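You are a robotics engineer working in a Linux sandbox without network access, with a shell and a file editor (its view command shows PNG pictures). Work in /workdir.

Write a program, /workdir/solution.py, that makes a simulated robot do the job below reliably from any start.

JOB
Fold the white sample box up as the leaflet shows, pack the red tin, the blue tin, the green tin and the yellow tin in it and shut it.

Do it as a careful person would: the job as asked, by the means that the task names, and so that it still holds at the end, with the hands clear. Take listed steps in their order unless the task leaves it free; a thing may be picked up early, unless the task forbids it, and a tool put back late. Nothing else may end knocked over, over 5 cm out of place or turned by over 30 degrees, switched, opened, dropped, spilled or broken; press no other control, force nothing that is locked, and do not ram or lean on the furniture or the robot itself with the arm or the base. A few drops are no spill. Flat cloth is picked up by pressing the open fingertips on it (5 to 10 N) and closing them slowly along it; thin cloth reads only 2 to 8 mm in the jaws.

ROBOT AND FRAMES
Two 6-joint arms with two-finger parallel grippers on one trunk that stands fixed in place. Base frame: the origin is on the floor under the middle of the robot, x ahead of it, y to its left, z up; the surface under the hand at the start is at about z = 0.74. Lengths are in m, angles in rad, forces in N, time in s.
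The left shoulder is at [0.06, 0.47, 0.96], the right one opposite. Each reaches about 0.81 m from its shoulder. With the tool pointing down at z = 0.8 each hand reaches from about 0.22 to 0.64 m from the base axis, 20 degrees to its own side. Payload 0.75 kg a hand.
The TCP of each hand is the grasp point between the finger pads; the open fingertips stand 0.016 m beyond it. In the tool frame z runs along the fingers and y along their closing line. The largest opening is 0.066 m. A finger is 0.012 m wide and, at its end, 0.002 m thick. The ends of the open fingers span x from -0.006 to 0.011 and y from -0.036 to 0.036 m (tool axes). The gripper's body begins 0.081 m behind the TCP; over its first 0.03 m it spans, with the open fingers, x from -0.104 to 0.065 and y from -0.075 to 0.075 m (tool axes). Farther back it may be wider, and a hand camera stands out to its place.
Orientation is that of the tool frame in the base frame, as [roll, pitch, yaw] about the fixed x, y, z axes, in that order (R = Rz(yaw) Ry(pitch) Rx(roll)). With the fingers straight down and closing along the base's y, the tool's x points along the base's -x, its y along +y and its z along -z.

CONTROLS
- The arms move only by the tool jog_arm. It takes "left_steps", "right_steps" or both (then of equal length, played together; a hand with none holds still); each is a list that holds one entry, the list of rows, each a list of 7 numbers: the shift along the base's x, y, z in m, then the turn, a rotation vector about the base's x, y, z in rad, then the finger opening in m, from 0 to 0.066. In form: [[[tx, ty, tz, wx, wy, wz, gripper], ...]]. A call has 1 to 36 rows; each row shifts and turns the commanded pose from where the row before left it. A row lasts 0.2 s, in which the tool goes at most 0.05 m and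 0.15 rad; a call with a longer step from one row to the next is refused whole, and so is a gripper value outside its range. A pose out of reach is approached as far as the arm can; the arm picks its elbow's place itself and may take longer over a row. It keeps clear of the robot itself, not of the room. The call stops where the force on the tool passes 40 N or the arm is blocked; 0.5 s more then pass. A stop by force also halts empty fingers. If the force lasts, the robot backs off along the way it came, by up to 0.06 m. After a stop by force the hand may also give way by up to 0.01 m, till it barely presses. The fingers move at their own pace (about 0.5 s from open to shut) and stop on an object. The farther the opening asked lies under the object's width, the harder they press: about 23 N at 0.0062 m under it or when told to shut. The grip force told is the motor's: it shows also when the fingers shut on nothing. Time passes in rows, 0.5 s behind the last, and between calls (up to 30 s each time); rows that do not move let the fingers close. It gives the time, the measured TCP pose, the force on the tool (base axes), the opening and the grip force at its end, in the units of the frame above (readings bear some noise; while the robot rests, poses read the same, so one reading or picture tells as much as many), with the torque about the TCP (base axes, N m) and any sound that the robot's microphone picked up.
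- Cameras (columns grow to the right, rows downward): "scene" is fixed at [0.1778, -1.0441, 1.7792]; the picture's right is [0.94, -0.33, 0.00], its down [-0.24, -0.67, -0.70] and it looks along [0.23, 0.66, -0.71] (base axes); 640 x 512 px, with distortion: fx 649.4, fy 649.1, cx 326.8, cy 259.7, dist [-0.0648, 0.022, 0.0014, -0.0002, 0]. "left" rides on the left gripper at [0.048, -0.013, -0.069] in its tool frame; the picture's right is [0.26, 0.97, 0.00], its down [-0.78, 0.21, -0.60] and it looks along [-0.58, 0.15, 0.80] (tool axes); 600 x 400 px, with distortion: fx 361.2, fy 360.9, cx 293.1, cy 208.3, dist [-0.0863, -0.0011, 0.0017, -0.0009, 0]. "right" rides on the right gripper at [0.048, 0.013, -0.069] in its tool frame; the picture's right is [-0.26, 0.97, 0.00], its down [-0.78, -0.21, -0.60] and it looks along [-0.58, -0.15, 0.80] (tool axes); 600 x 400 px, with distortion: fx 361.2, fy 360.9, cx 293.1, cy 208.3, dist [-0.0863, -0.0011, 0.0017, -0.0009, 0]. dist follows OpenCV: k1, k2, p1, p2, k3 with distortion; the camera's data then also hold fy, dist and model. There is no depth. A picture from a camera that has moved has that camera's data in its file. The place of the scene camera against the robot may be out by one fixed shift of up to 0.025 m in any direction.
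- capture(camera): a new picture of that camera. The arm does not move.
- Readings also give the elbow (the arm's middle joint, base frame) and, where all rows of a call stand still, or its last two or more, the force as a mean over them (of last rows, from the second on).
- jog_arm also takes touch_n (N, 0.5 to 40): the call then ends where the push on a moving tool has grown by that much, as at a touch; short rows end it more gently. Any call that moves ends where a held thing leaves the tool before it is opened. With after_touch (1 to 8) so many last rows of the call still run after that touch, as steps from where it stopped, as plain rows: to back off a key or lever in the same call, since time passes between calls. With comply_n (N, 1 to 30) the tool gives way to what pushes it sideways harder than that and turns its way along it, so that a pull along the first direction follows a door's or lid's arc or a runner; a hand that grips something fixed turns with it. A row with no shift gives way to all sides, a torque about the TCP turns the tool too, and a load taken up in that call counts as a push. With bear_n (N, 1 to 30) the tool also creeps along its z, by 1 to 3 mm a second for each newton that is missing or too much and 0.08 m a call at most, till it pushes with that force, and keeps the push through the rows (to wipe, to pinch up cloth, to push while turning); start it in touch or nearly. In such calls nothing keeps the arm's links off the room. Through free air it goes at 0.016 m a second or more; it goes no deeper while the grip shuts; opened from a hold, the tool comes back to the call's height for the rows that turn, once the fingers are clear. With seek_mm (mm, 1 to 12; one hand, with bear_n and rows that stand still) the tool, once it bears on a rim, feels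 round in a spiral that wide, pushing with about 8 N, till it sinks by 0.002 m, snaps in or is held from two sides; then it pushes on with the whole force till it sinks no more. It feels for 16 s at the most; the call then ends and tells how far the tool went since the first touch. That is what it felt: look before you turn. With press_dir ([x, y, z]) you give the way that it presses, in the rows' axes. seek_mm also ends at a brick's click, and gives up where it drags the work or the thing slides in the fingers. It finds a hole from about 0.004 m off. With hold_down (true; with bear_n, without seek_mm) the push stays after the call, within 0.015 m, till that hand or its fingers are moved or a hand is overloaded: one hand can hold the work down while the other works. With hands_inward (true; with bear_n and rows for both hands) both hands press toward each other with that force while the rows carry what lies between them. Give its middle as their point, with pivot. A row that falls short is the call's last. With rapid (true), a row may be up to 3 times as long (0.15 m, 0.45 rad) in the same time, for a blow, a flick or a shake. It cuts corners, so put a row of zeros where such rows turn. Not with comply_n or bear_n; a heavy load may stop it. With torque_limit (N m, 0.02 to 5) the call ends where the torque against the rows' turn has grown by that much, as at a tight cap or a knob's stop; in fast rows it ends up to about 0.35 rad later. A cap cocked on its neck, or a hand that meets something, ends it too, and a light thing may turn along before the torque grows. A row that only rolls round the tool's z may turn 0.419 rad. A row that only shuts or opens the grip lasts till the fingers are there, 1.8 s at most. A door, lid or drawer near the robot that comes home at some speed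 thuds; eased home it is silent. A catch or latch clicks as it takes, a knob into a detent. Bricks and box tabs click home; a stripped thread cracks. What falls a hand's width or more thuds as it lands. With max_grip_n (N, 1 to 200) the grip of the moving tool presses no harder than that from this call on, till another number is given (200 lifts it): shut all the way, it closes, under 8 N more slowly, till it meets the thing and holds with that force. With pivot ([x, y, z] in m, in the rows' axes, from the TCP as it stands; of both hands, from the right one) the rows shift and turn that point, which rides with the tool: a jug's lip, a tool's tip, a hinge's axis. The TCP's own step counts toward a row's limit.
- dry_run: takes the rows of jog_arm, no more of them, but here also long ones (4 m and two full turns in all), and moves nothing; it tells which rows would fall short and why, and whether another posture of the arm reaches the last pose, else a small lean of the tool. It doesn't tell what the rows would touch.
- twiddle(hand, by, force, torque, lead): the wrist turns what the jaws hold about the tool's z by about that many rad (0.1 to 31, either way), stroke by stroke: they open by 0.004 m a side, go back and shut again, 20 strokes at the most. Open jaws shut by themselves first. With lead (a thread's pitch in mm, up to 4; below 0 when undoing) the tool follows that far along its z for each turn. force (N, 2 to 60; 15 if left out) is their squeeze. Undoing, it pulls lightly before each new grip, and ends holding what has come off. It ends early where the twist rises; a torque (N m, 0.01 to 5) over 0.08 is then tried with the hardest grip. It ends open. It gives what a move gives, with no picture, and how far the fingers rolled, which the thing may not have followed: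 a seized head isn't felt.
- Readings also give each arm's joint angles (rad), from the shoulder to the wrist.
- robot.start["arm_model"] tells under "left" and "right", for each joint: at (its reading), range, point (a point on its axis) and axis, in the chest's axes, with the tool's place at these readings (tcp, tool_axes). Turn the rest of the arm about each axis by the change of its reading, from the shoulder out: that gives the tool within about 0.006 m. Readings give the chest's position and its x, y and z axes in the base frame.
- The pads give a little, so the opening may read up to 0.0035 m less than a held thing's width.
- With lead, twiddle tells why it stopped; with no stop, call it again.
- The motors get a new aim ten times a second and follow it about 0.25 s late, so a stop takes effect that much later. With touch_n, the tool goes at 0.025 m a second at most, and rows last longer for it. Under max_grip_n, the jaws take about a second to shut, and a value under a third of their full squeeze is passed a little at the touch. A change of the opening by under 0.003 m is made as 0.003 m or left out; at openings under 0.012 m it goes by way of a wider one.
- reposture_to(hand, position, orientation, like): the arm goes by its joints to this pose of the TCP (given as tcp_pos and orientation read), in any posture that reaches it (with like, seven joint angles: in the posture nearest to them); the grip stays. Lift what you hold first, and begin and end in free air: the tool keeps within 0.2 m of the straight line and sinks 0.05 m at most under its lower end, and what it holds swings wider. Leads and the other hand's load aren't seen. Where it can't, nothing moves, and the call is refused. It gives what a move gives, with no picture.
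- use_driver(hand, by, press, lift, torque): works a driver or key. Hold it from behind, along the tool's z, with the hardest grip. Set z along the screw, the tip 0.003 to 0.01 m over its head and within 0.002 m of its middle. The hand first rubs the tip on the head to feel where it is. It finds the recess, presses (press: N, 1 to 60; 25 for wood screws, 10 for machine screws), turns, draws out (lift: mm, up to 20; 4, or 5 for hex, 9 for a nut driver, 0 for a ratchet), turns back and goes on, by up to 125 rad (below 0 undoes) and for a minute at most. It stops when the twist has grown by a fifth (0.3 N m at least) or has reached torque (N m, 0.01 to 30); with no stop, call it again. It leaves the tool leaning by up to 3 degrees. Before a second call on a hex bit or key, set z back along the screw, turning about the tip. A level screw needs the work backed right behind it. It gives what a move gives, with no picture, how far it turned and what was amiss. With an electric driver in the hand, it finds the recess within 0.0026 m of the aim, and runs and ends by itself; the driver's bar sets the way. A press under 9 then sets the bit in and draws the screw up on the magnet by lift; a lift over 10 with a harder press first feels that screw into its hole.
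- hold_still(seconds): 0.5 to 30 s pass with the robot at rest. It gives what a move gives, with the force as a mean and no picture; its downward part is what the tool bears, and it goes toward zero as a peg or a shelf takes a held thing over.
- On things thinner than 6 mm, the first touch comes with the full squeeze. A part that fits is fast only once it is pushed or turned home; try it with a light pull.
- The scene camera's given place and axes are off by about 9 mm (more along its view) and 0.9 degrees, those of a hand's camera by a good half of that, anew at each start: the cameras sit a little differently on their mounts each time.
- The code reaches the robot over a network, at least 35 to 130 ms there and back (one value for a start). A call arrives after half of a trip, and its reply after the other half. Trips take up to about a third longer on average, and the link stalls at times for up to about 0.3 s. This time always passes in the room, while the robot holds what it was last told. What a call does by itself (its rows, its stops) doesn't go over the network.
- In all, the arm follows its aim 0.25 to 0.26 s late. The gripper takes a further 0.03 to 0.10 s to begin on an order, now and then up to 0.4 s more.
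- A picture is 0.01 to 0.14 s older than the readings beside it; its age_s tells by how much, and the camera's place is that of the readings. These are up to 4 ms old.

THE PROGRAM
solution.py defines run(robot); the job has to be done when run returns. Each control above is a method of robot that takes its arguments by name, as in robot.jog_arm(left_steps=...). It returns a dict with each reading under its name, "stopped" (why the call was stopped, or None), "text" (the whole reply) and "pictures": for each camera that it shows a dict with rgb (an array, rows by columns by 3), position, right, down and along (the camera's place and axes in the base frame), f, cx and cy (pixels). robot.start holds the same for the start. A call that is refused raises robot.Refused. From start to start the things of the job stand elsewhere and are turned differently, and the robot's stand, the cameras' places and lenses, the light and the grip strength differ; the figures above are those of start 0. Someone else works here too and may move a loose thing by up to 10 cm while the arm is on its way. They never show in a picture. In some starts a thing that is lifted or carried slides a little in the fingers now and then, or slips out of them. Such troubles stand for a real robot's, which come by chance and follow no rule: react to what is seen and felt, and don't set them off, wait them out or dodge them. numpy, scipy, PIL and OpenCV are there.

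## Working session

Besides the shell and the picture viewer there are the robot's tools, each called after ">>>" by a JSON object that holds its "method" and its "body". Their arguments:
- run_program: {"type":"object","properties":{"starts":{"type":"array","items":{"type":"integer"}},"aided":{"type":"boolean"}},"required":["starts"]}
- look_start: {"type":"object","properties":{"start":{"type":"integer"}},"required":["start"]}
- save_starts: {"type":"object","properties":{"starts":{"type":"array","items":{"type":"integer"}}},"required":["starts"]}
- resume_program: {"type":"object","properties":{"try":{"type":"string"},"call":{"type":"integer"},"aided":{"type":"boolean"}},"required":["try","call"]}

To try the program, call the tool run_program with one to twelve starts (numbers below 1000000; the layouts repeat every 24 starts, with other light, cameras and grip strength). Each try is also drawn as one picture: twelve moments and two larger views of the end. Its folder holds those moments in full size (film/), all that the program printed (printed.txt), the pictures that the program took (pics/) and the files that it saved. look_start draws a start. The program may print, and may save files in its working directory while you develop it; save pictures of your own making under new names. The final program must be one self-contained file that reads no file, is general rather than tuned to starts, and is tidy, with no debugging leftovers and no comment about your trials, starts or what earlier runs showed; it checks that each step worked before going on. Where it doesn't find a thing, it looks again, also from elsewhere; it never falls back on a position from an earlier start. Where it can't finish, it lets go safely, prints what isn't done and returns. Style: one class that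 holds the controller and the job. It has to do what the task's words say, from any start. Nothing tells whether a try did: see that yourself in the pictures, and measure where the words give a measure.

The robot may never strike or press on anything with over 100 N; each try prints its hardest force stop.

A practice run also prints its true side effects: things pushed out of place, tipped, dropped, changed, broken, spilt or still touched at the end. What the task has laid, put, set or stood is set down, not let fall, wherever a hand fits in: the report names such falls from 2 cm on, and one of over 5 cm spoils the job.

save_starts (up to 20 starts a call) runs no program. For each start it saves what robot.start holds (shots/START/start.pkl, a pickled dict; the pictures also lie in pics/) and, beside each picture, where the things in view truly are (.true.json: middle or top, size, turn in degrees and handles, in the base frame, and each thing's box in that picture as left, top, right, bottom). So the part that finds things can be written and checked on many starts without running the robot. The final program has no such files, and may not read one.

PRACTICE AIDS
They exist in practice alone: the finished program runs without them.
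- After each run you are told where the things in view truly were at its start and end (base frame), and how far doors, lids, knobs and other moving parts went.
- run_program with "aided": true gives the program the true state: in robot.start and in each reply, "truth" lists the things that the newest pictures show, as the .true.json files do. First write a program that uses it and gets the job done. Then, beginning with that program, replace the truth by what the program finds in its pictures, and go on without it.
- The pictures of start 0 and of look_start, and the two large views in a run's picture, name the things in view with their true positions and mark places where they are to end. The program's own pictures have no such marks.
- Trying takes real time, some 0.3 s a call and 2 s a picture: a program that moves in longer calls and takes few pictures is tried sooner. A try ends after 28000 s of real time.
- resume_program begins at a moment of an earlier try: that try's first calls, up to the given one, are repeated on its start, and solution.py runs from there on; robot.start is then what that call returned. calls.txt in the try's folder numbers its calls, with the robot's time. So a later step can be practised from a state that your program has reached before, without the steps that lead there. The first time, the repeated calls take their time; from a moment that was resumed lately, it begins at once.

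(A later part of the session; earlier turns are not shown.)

View /workdir/v/a.png

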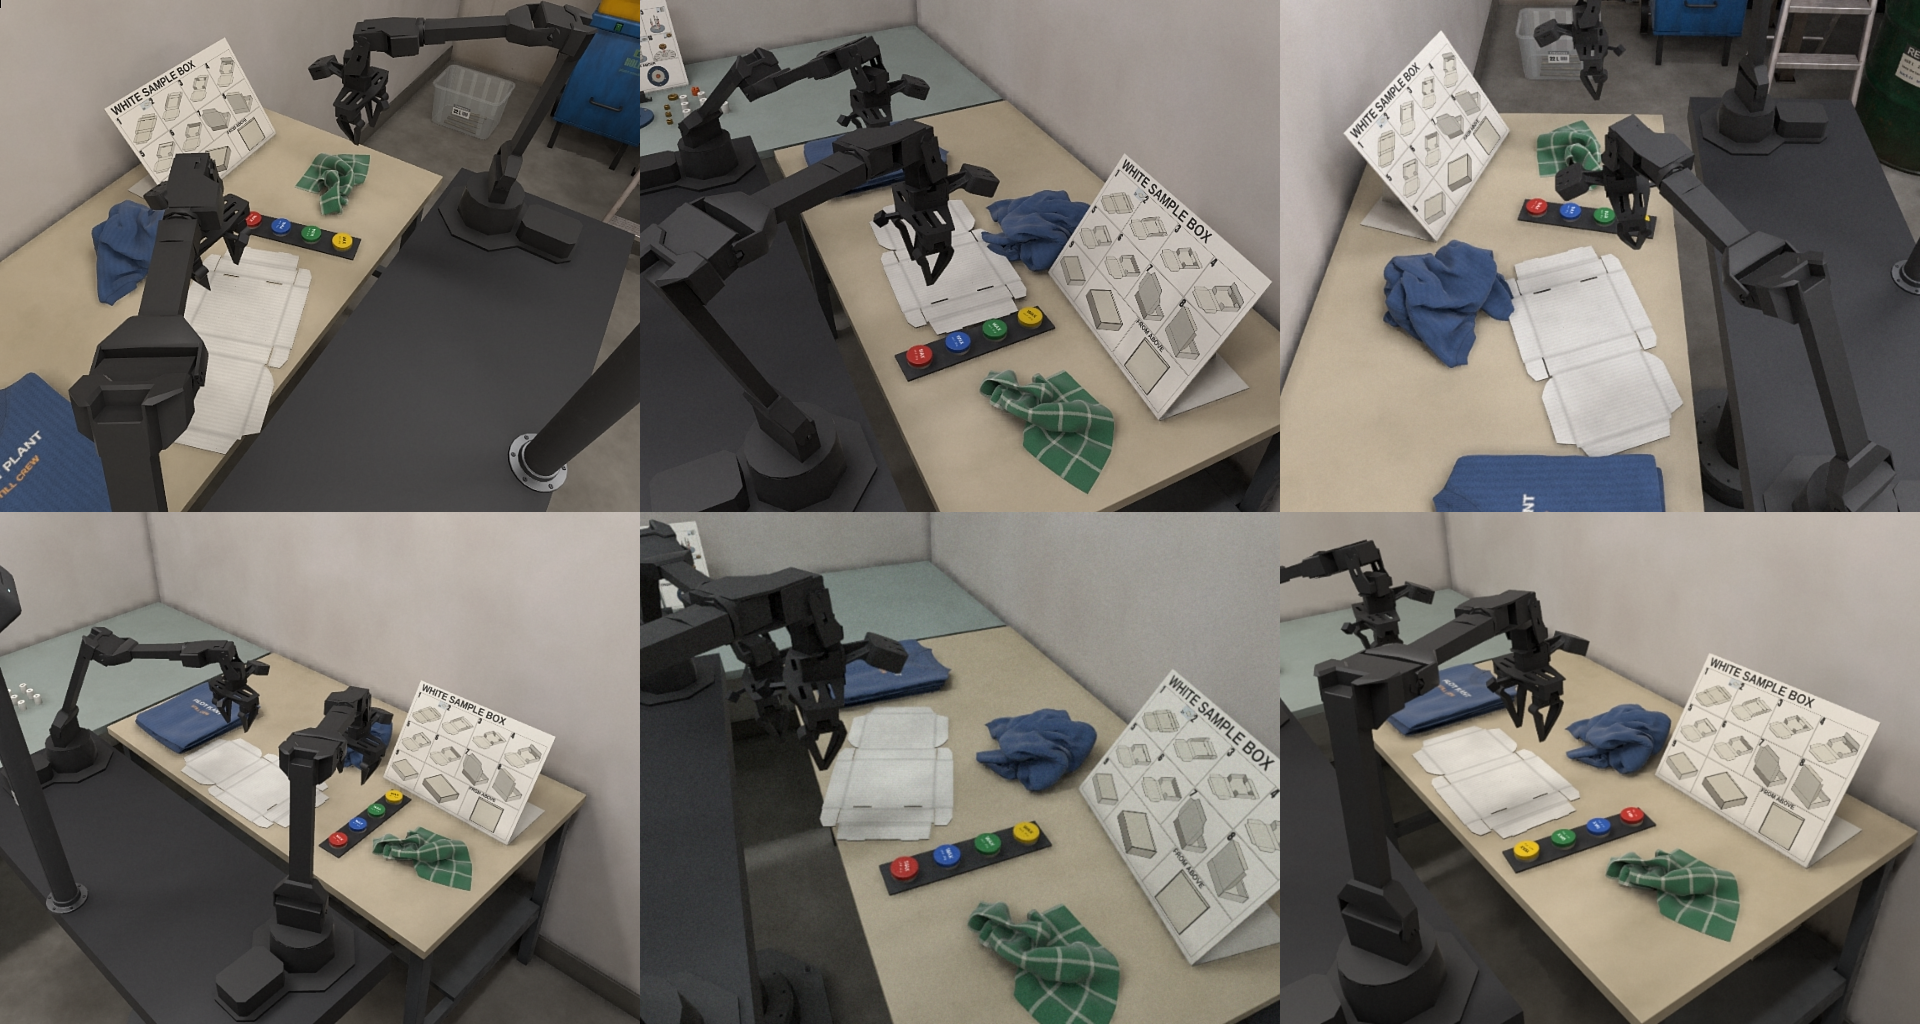

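```bash
cd /workdir && wc -l dev/*.py && cat dev/core.py
```

```text
    17 dev/a1.py
    21 dev/a2.py
    32 dev/a3.py
    51 dev/a4.py
    28 dev/a5.py
    18 dev/a6.py
    27 dev/a7.py
     9 dev/a8.py
    79 dev/base.py
    12 dev/build.py
   287 dev/core.py
   104 dev/devtail.py
    29 dev/e1.py
    20 dev/e2.py
    30 dev/e3.py
    32 dev/fake.py
   130 dev/fold.py
    66 dev/job.py
    14 dev/kin.py
    18 dev/lab.py
    70 dev/model.py
   132 dev/plan.py
   312 dev/see.py
     7 dev/show.py
    27 dev/t1.py
    21 dev/t2.py
    27 dev/vis.py
    12 dev/x1.py
    30 dev/x2.py
    15 dev/x3.py
    10 dev/x4.py
     6 dev/x5.py
    17 dev/x6.py
    35 dev/x7.py
    22 dev/x8.py
    11 dev/x9.py
   140 dev/xlib.py
  1918 total
"""Folds the white sample box, packs the four tins in it and shuts it."""
import itertools
import re

import cv2
import numpy as np
from scipy.optimize import least_squares
from scipy.spatial.transform import Rotation

HANDS = ("left", "right")
OTHER = {"left": "right", "right": "left"}
SIDE = {"left": 1, "right": -1}
X, Y, Z = np.eye(3)
TABLE = 0.74
OPEN = 0.066

# The arm: links, joint ranges, the hand camera's mount and the middle of the fingertips (tool axes).
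SHOULDER = {hand: np.array([0.06, 0.47 * SIDE[hand], 0.96]) for hand in HANDS}
UPPER_ARM = np.array([0.05955, 0.0, 0.3])
FOREARM = 0.3
WRIST_TO_TCP = 0.19974
JOINT_LOW = np.array([-3.0, -1.7, 0.27, -2.9, 0.25, -3.0])
JOINT_HIGH = np.array([3.0, 1.21, 3.0, 2.9, 2.17, 3.0])
SOFTNESS = np.array([0.37, 0.31, 0.16, 0.7, 0.7, 0.5])  # degrees per N m
CAMERA_PLACE = {hand: np.array([0.0477, -0.0126 * SIDE[hand], -0.0692]) for hand in HANDS}
CAMERA_TURN = {"left": np.radians([-31.15, -23.98, 72.48]), "right": np.radians([-25.67, -33.36, 100.85])}
TIP = np.array([0.004, 0.0, 0.0151])
# The hand's body as blocks (middle, half size) from the fingertips: rail, camera bar and wrist.
BODY = np.array([[[-0.002, 0, -0.105], [0.018, 0.072, 0.017]],
                 [[-0.025, 0, -0.122], [0.087, 0.024, 0.03]],
                 [[-0.004, 0, -0.185], [0.033, 0.036, 0.065]]])
# Spread of an arm's unknowns: joint zeros, its foot's shift and lean, its camera's shift and turn.
ARM_SPREAD = np.r_[[0.03] * 6, [0.005] * 3, [0.004] * 2, [0.006] * 3, [0.008] * 3]

# The blank in mm, as it lies flat: x runs to its right side, y to the lid. Each panel has a parent,
# a point on its crease, the crease's axis and the right half (or right one of a pair) of its outline.
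CARD = 0.003
BLANK = (
    ("floor", None, (0, 0), (1, 0), [(91.5, -81.5), (91.5, 81.5)]),
    ("side*", "floor", (91.5, 0), (0, -1), [(91.5, -78.3), (130.8, -78.3), (130.8, 78.3), (91.5, 78.3)]),
    ("front ear*", "side*", (0, -78.3), (-1, 0),
     [(94.7, -127.5), (118.6, -127.5), (128.9, -108.5), (128.9, -78.3), (94.7, -78.3)]),
    ("back ear*", "side*", (0, 78.3), (1, 0), [(94.5, 78.3), (128.5, 78.3), (128.5, 104), (118.4, 124), (94.5, 124)]),
    ("front", "floor", (0, -81.5), (-1, 0), [(91.5, -120.5), (91.5, -81.5)]),
    ("rim", "front", (0, -120.5), (-1, 0), [(87.3, -127.5), (87.3, -120.5)]),
    ("inner", "rim", (0, -127.5), (-1, 0), [(85, -163), (87.3, -127.5)]),
    ("back", "floor", (0, 81.5), (1, 0), [(91.5, 81.5), (91.5, 120.5)]),
    ("lid", "back", (0, 120.5), (1, 0), [(87.2, 120.5), (87.2, 271)]),
    ("wing*", "lid", (87.2, 0), (0, -1),
     [(87.2, 126), (94.5, 128.2), (101.5, 134), (109, 144), (117.3, 160), (117.3, 253), (87.2, 265)]),
    ("flap", "lid", (0, 271), (1, 0), [(81, 271), (71, 300.5)]),
)
TAB = [(33, -163), (34, -166), (65, -166), (66, -163)]
SLOT = [(32, -72.5), (68, -72.5), (68, -76.5), (32, -76.5)]


class Unfinished(Exception):
    """A step could not be done."""


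class BoxPacker:
    """The controller and the job."""

    def __init__(self, robot):
        self.robot = robot
        self.reading = robot.start
        self.calibration = {hand: np.zeros(len(ARM_SPREAD)) for hand in HANDS}
        self.aim = {hand: self.joints(hand) for hand in HANDS}
        self.goal = {hand: self.joints(hand) for hand in HANDS}
        self.way = {hand: np.ones(6) for hand in HANDS}
        self.astray, self.unsure = (), set(HANDS)
        self.grip = {hand: OPEN for hand in HANDS}
        self.force = {hand: np.zeros(3) for hand in HANDS}
        self.build_blank()
        self.box_place = np.array([0.0, 0.0, TABLE + CARD / 2])
        self.box_axes = np.eye(3)
        self.fold = np.zeros(len(self.names))

    # ------------------------------------------------------------------ kinematics

    @staticmethod
    def turn(vector):
        """Matrix of a rotation vector."""
        x, y, z = vector
        angle = np.sqrt(x * x + y * y + z * z) + 1e-12
        cross = np.array([[0, -z, y], [z, 0, -x], [-y, x, 0]]) / angle
        return np.eye(3) + np.sin(angle) * cross + (1 - np.cos(angle)) * cross @ cross

    @staticmethod
    def turn_vector(matrix):
        return Rotation.from_matrix(matrix).as_rotvec()

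    @staticmethod
    def unit(vector):
        return np.asarray(vector, float) / (np.linalg.norm(vector, axis=-1, keepdims=True) + 1e-12)

    def pointing(self, azimuth, tilt, roll=0.0):
        """Tool axes with the fingers tilted from straight down toward an azimuth (degrees)."""
        azimuth, tilt, roll = np.radians([azimuth, tilt, roll])
        return self.turn(Z * azimuth) @ self.turn(Y * (np.pi - tilt)) @ self.turn(Z * roll)

    def tool_axes(self, along, closing):
        """Tool axes with the fingers along one way and closing as nearly as can be along another."""
        across = self.unit(np.cross(closing, along))
        return np.column_stack([across, np.cross(self.unit(along), across), self.unit(along)])

    def links(self, hand, q):
        """Elbow, wrist, TCP, tool axes and joint axes for the joint angles q."""
        frames = [np.eye(3)]
        for axis, angle in zip((Z, Y, Y, Z, Y, Z), q):
            frames.append(frames[-1] @ self.turn(axis * angle))
        elbow = SHOULDER[hand] + frames[2] @ UPPER_ARM
        wrist = elbow + frames[3][:, 2] * FOREARM
        axes = np.array([frame[:, column] for frame, column in zip(frames, (2, 1, 1, 2, 1, 2))])
        return elbow, wrist, wrist + frames[6][:, 2] * WRIST_TO_TCP, frames[6], axes

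    def solve(self, hand, tcp, axes):
        """Joint angles for a TCP pose; out of reach, the elbow's angle lies under its range."""
        wrist = tcp - WRIST_TO_TCP * axes[:, 2] - SHOULDER[hand]
        upper, crank = np.linalg.norm(UPPER_ARM), np.arctan2(UPPER_ARM[0], UPPER_ARM[2])
        cosine = (wrist @ wrist - upper ** 2 - FOREARM ** 2) / (2 * upper * FOREARM)
        bend = np.arccos(np.clip(cosine, -1, 1))
        waist = np.arctan2(wrist[1], wrist[0])
        shoulder = (np.arctan2(np.hypot(*wrist[:2]), wrist[2]) - crank
                    - np.arctan2(FOREARM * np.sin(bend), upper + FOREARM * np.cos(bend)))
        rest = (self.turn(Z * waist) @ self.turn(Y * (shoulder + bend + crank))).T @ axes
        return np.array([waist, shoulder, bend + crank - max(cosine - 1, 0), np.arctan2(rest[1, 2], rest[0, 2]),
                         np.arccos(np.clip(rest[2, 2], -1, 1)), np.arctan2(rest[2, 1], -rest[2, 0])])

    def joints(self, hand):
        """Joint angles as read; the TCP reading tells them more finely than the encoders do."""
        axes = Rotation.from_euler("xyz", self.reading[hand + "_orientation"]).as_matrix()
        return self.solve(hand, np.array(self.reading[hand + "_tcp_pos"]), axes)

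    def tip(self, hand, q=None, calibration=None):
        """True place and axes of the fingertips for read joint angles."""
        c = self.calibration[hand] if calibration is None else calibration
        _, _, tcp, axes, _ = self.links(hand, (self.joints(hand) if q is None else q) + c[:6])
        lean = self.turn([c[9], c[10], 0])
        return SHOULDER[hand] + c[6:9] + lean @ (tcp + axes @ TIP - SHOULDER[hand]), lean @ axes

    def joints_for(self, hand, place, axes):
        """The joint readings at which the fingertips truly have this pose."""
        c = self.calibration[hand]
        back = self.turn([c[9], c[10], 0]).T
        tcp = SHOULDER[hand] + back @ (place - axes @ TIP - SHOULDER[hand] - c[6:9])
        return self.solve(hand, tcp, back @ axes) - c[:6]

    def camera(self, hand, q=None, calibration=None):
        """True place and axes (right, down, along) of a hand's camera."""
        c = self.calibration[hand] if calibration is None else calibration
        place, axes = self.tip(hand, q, c)
        return (place + axes @ (CAMERA_PLACE[hand] + c[11:14] - TIP),
                axes @ self.turn(c[14:17]) @ self.turn(CAMERA_TURN[hand]))

    @staticmethod
    def joint_room(q):
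        """How far the joints are from the ends of their ranges; negative beyond them."""
        return min(np.min(q - JOINT_LOW), np.min(JOINT_HIGH - q))

    # ------------------------------------------------------------------ motion

    def call(self, name, **arguments):
        reply = getattr(self.robot, name)(**arguments)
        if "left_tcp_pos" in reply:
            self.reading = reply
        return reply

    def lead(self, hand, q, way, force):
        """How far the joints' aims must lead them against weight and friction, and to bear on things."""
        elbow, wrist, tcp, axes, joint_axes = self.links(hand, q)
        shoulder = SHOULDER[hand]
        pivots = np.array([shoulder, shoulder, elbow, wrist, wrist, wrist])
        load = np.zeros(6)
        for mass, place, bearers in ((0.79, shoulder + 0.85 * (elbow - shoulder), 2),
                                     (0.73, elbow + 0.62 * (wrist - elbow), 3),
                                     (0.71, wrist + axes @ [-0.02, 0, 0.1], 6)):
            arm = place - pivots
            load[:bearers] += 9.81 * mass * (arm[:, 0] * joint_axes[:, 1] - arm[:, 1] * joint_axes[:, 0])[:bearers]
        sag = load * [0, 0.19, 0.09, 0.7, 0.7, 0.5]
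        sag -= np.cross(joint_axes, tcp + axes @ TIP - pivots) @ force * SOFTNESS
        friction = np.abs(load) * [0, 0.10, 0, 0, 0, 0] + [0.17, 0.25, 0.4, 0.15, 0.25, 0.2]
        return np.radians(way * friction - sag)

    def drive(self, tracks, rest=0, **options):
        """Plays tracks of (joint angles, opening, force), one row each, with sag and friction allowed for."""
        tracks = {hand: [(self.goal[hand], self.grip[hand], self.force[hand])] for hand in self.astray} | tracks
        count = max(len(track) for track in tracks.values()) + rest
        aims = [{} for _ in range(count)]
        for hand, track in tracks.items():
            extreme = self.goal[hand]
            for aim, (q, grip, force) in zip(aims, track + track[-1:] * count):
                change = (q - extreme) * self.way[hand]
                self.way[hand] = np.where(change < -0.0012, -self.way[hand], self.way[hand])
                extreme = np.where((change > 0) | (change < -0.0012), q, extreme)
                lead = self.lead(hand, q, self.way[hand], force)
                aim[hand] = np.clip(q + lead, JOINT_LOW - 0.05, JOINT_HIGH + 0.005), grip
            self.goal[hand], self.grip[hand], self.force[hand] = track[-1]
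        return self.play(aims, options)

    def play(self, aims, options):
        """Sends the arms through their aims; false if they were stopped by more than card leaving the fingers."""
        self.astray = ()
        while aims:
            rows, sent, sources = {hand: [] for hand in aims[0]}, dict(self.aim), []
            for number, aim in enumerate(aims):
                for step in self.steps_to(aim, sent)[:36 - len(sources)]:
                    for hand, q in step.items():
                        rows[hand].append(self.row(hand, sent[hand], q) + [float(aim[hand][1])])
                    sent.update(step)
                    sources.append(number)
            reply = self.call("jog_arm", **{hand + "_steps": [rows[hand]] for hand in rows}, **options)
            if not reply["stopped"]:
                self.aim = sent
                whole = all(np.allclose(sent[hand], q) for hand, (q, _) in aims[sources[-1]].items())
                aims = aims[sources[-1] + whole:]
                continue
            before = dict(self.aim)
            for hand in HANDS:
                self.take_over(hand)
            row = re.search(r"in row (\d+)", reply["text"])
            if "held thing" not in reply["stopped"] or not row:
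                self.astray = HANDS
                for hand in rows:
                    self.goal[hand], self.force[hand] = self.joints(hand), 0 * Z
                return False
            aims = [{hand: (before[hand], self.grip[hand]) for hand in HANDS} | aim
                    for aim in aims[sources[int(row.group(1)) - 1]:]]
        return True

    def take_over(self, hand):
        """Sets the arm's aim so that it stays where it stands, and the aim is known."""
        q = np.clip(self.joints(hand), JOINT_LOW, JOINT_HIGH)
        self.aim[hand] = q + self.lead(hand, q, 0, 0 * Z)
        _, _, tcp, axes, _ = self.links(hand, self.aim[hand])
        try:
            self.call("reposture_to", hand=hand, position=tcp.tolist(), like=self.reading[hand + "_joint angles"],
                      orientation=Rotation.from_matrix(axes).as_euler("xyz").tolist())
            self.unsure.discard(hand)
        except self.robot.Refused as e:
            print(e)
            self.unsure.add(hand)

    def steps_to(self, aim, start):
        """The way to an aim in as few equal steps as the rows' limits allow."""
        for parts in itertools.count(1):
            steps = [{hand: start[hand] + (q - start[hand]) * k / parts for hand, (q, _) in aim.items()}
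                     for k in range(parts + 1)]
            rows = [self.row(hand, a[hand], b[hand]) for a, b in zip(steps, steps[1:]) for hand in aim]
            if np.all(np.linalg.norm(np.reshape(rows, (-1, 2, 3)), axis=2) < [0.049, 0.148]):
                return steps[1:]

    def row(self, hand, start, end):
        (here, here_axes), (there, there_axes) = (self.links(hand, q)[2:4] for q in (start, end))
        return [*map(float, there - here), *map(float, self.turn_vector(there_axes @ here_axes.T))]

    def line(self, hand, poses, step):
        """Track along straight lines through poses of (place, axes[, opening[, force]])."""
        last, track = (*self.tip(hand, self.goal[hand]), self.grip[hand], self.force[hand]), []
        for pose in poses:
            pose = tuple(pose) + last[len(pose):]
            shift, twist, push = pose[0] - last[0], self.turn_vector(pose[1] @ last[1].T), pose[3] - last[3]
            count = int(np.max(np.linalg.norm([shift, twist, push], axis=1) / [step, min(20 * step, 0.13), 6])) + 1
            for share in np.arange(1, count + 1) / count:
                q = self.joints_for(hand, last[0] + share * shift, self.turn(share * twist) @ last[1])
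                track.append((q, pose[2], last[3] + share * push))
            last = pose
        return track

    def move(self, hand, *poses, step=0.006, **options):
        """Moves the fingertips in straight lines; step is the way per row."""
        return self.drive({hand: self.line(hand, poses, step)}, **options)

    def press(self, hand, force):
        """Changes the force with which a hand bears on what it touches."""
        return self.move(hand, (*self.tip(hand, self.goal[hand]), self.grip[hand], force))

    def swing(self, hand, stations, grip):
        """Track through joint-angle stations in free air, slowing toward the end."""
        q, track = self.goal[hand], []
        for station in stations:
            way = np.linalg.norm(self.tip(hand, station)[0] - self.tip(hand, q)[0])
            count = int(max(way / 0.035, np.abs(station - q).max() / 0.125)) + 1
            track += [(q + (station - q) * k / count, grip, 0 * Z) for k in range(1, count + 1)]
            q = station
        before = track[-2][0] if len(track) > 1 else self.goal[hand]
        return track[:-1] + [(before + (q - before) * share, grip, 0 * Z) for share in (0.6, 0.9, 1.0)]
```

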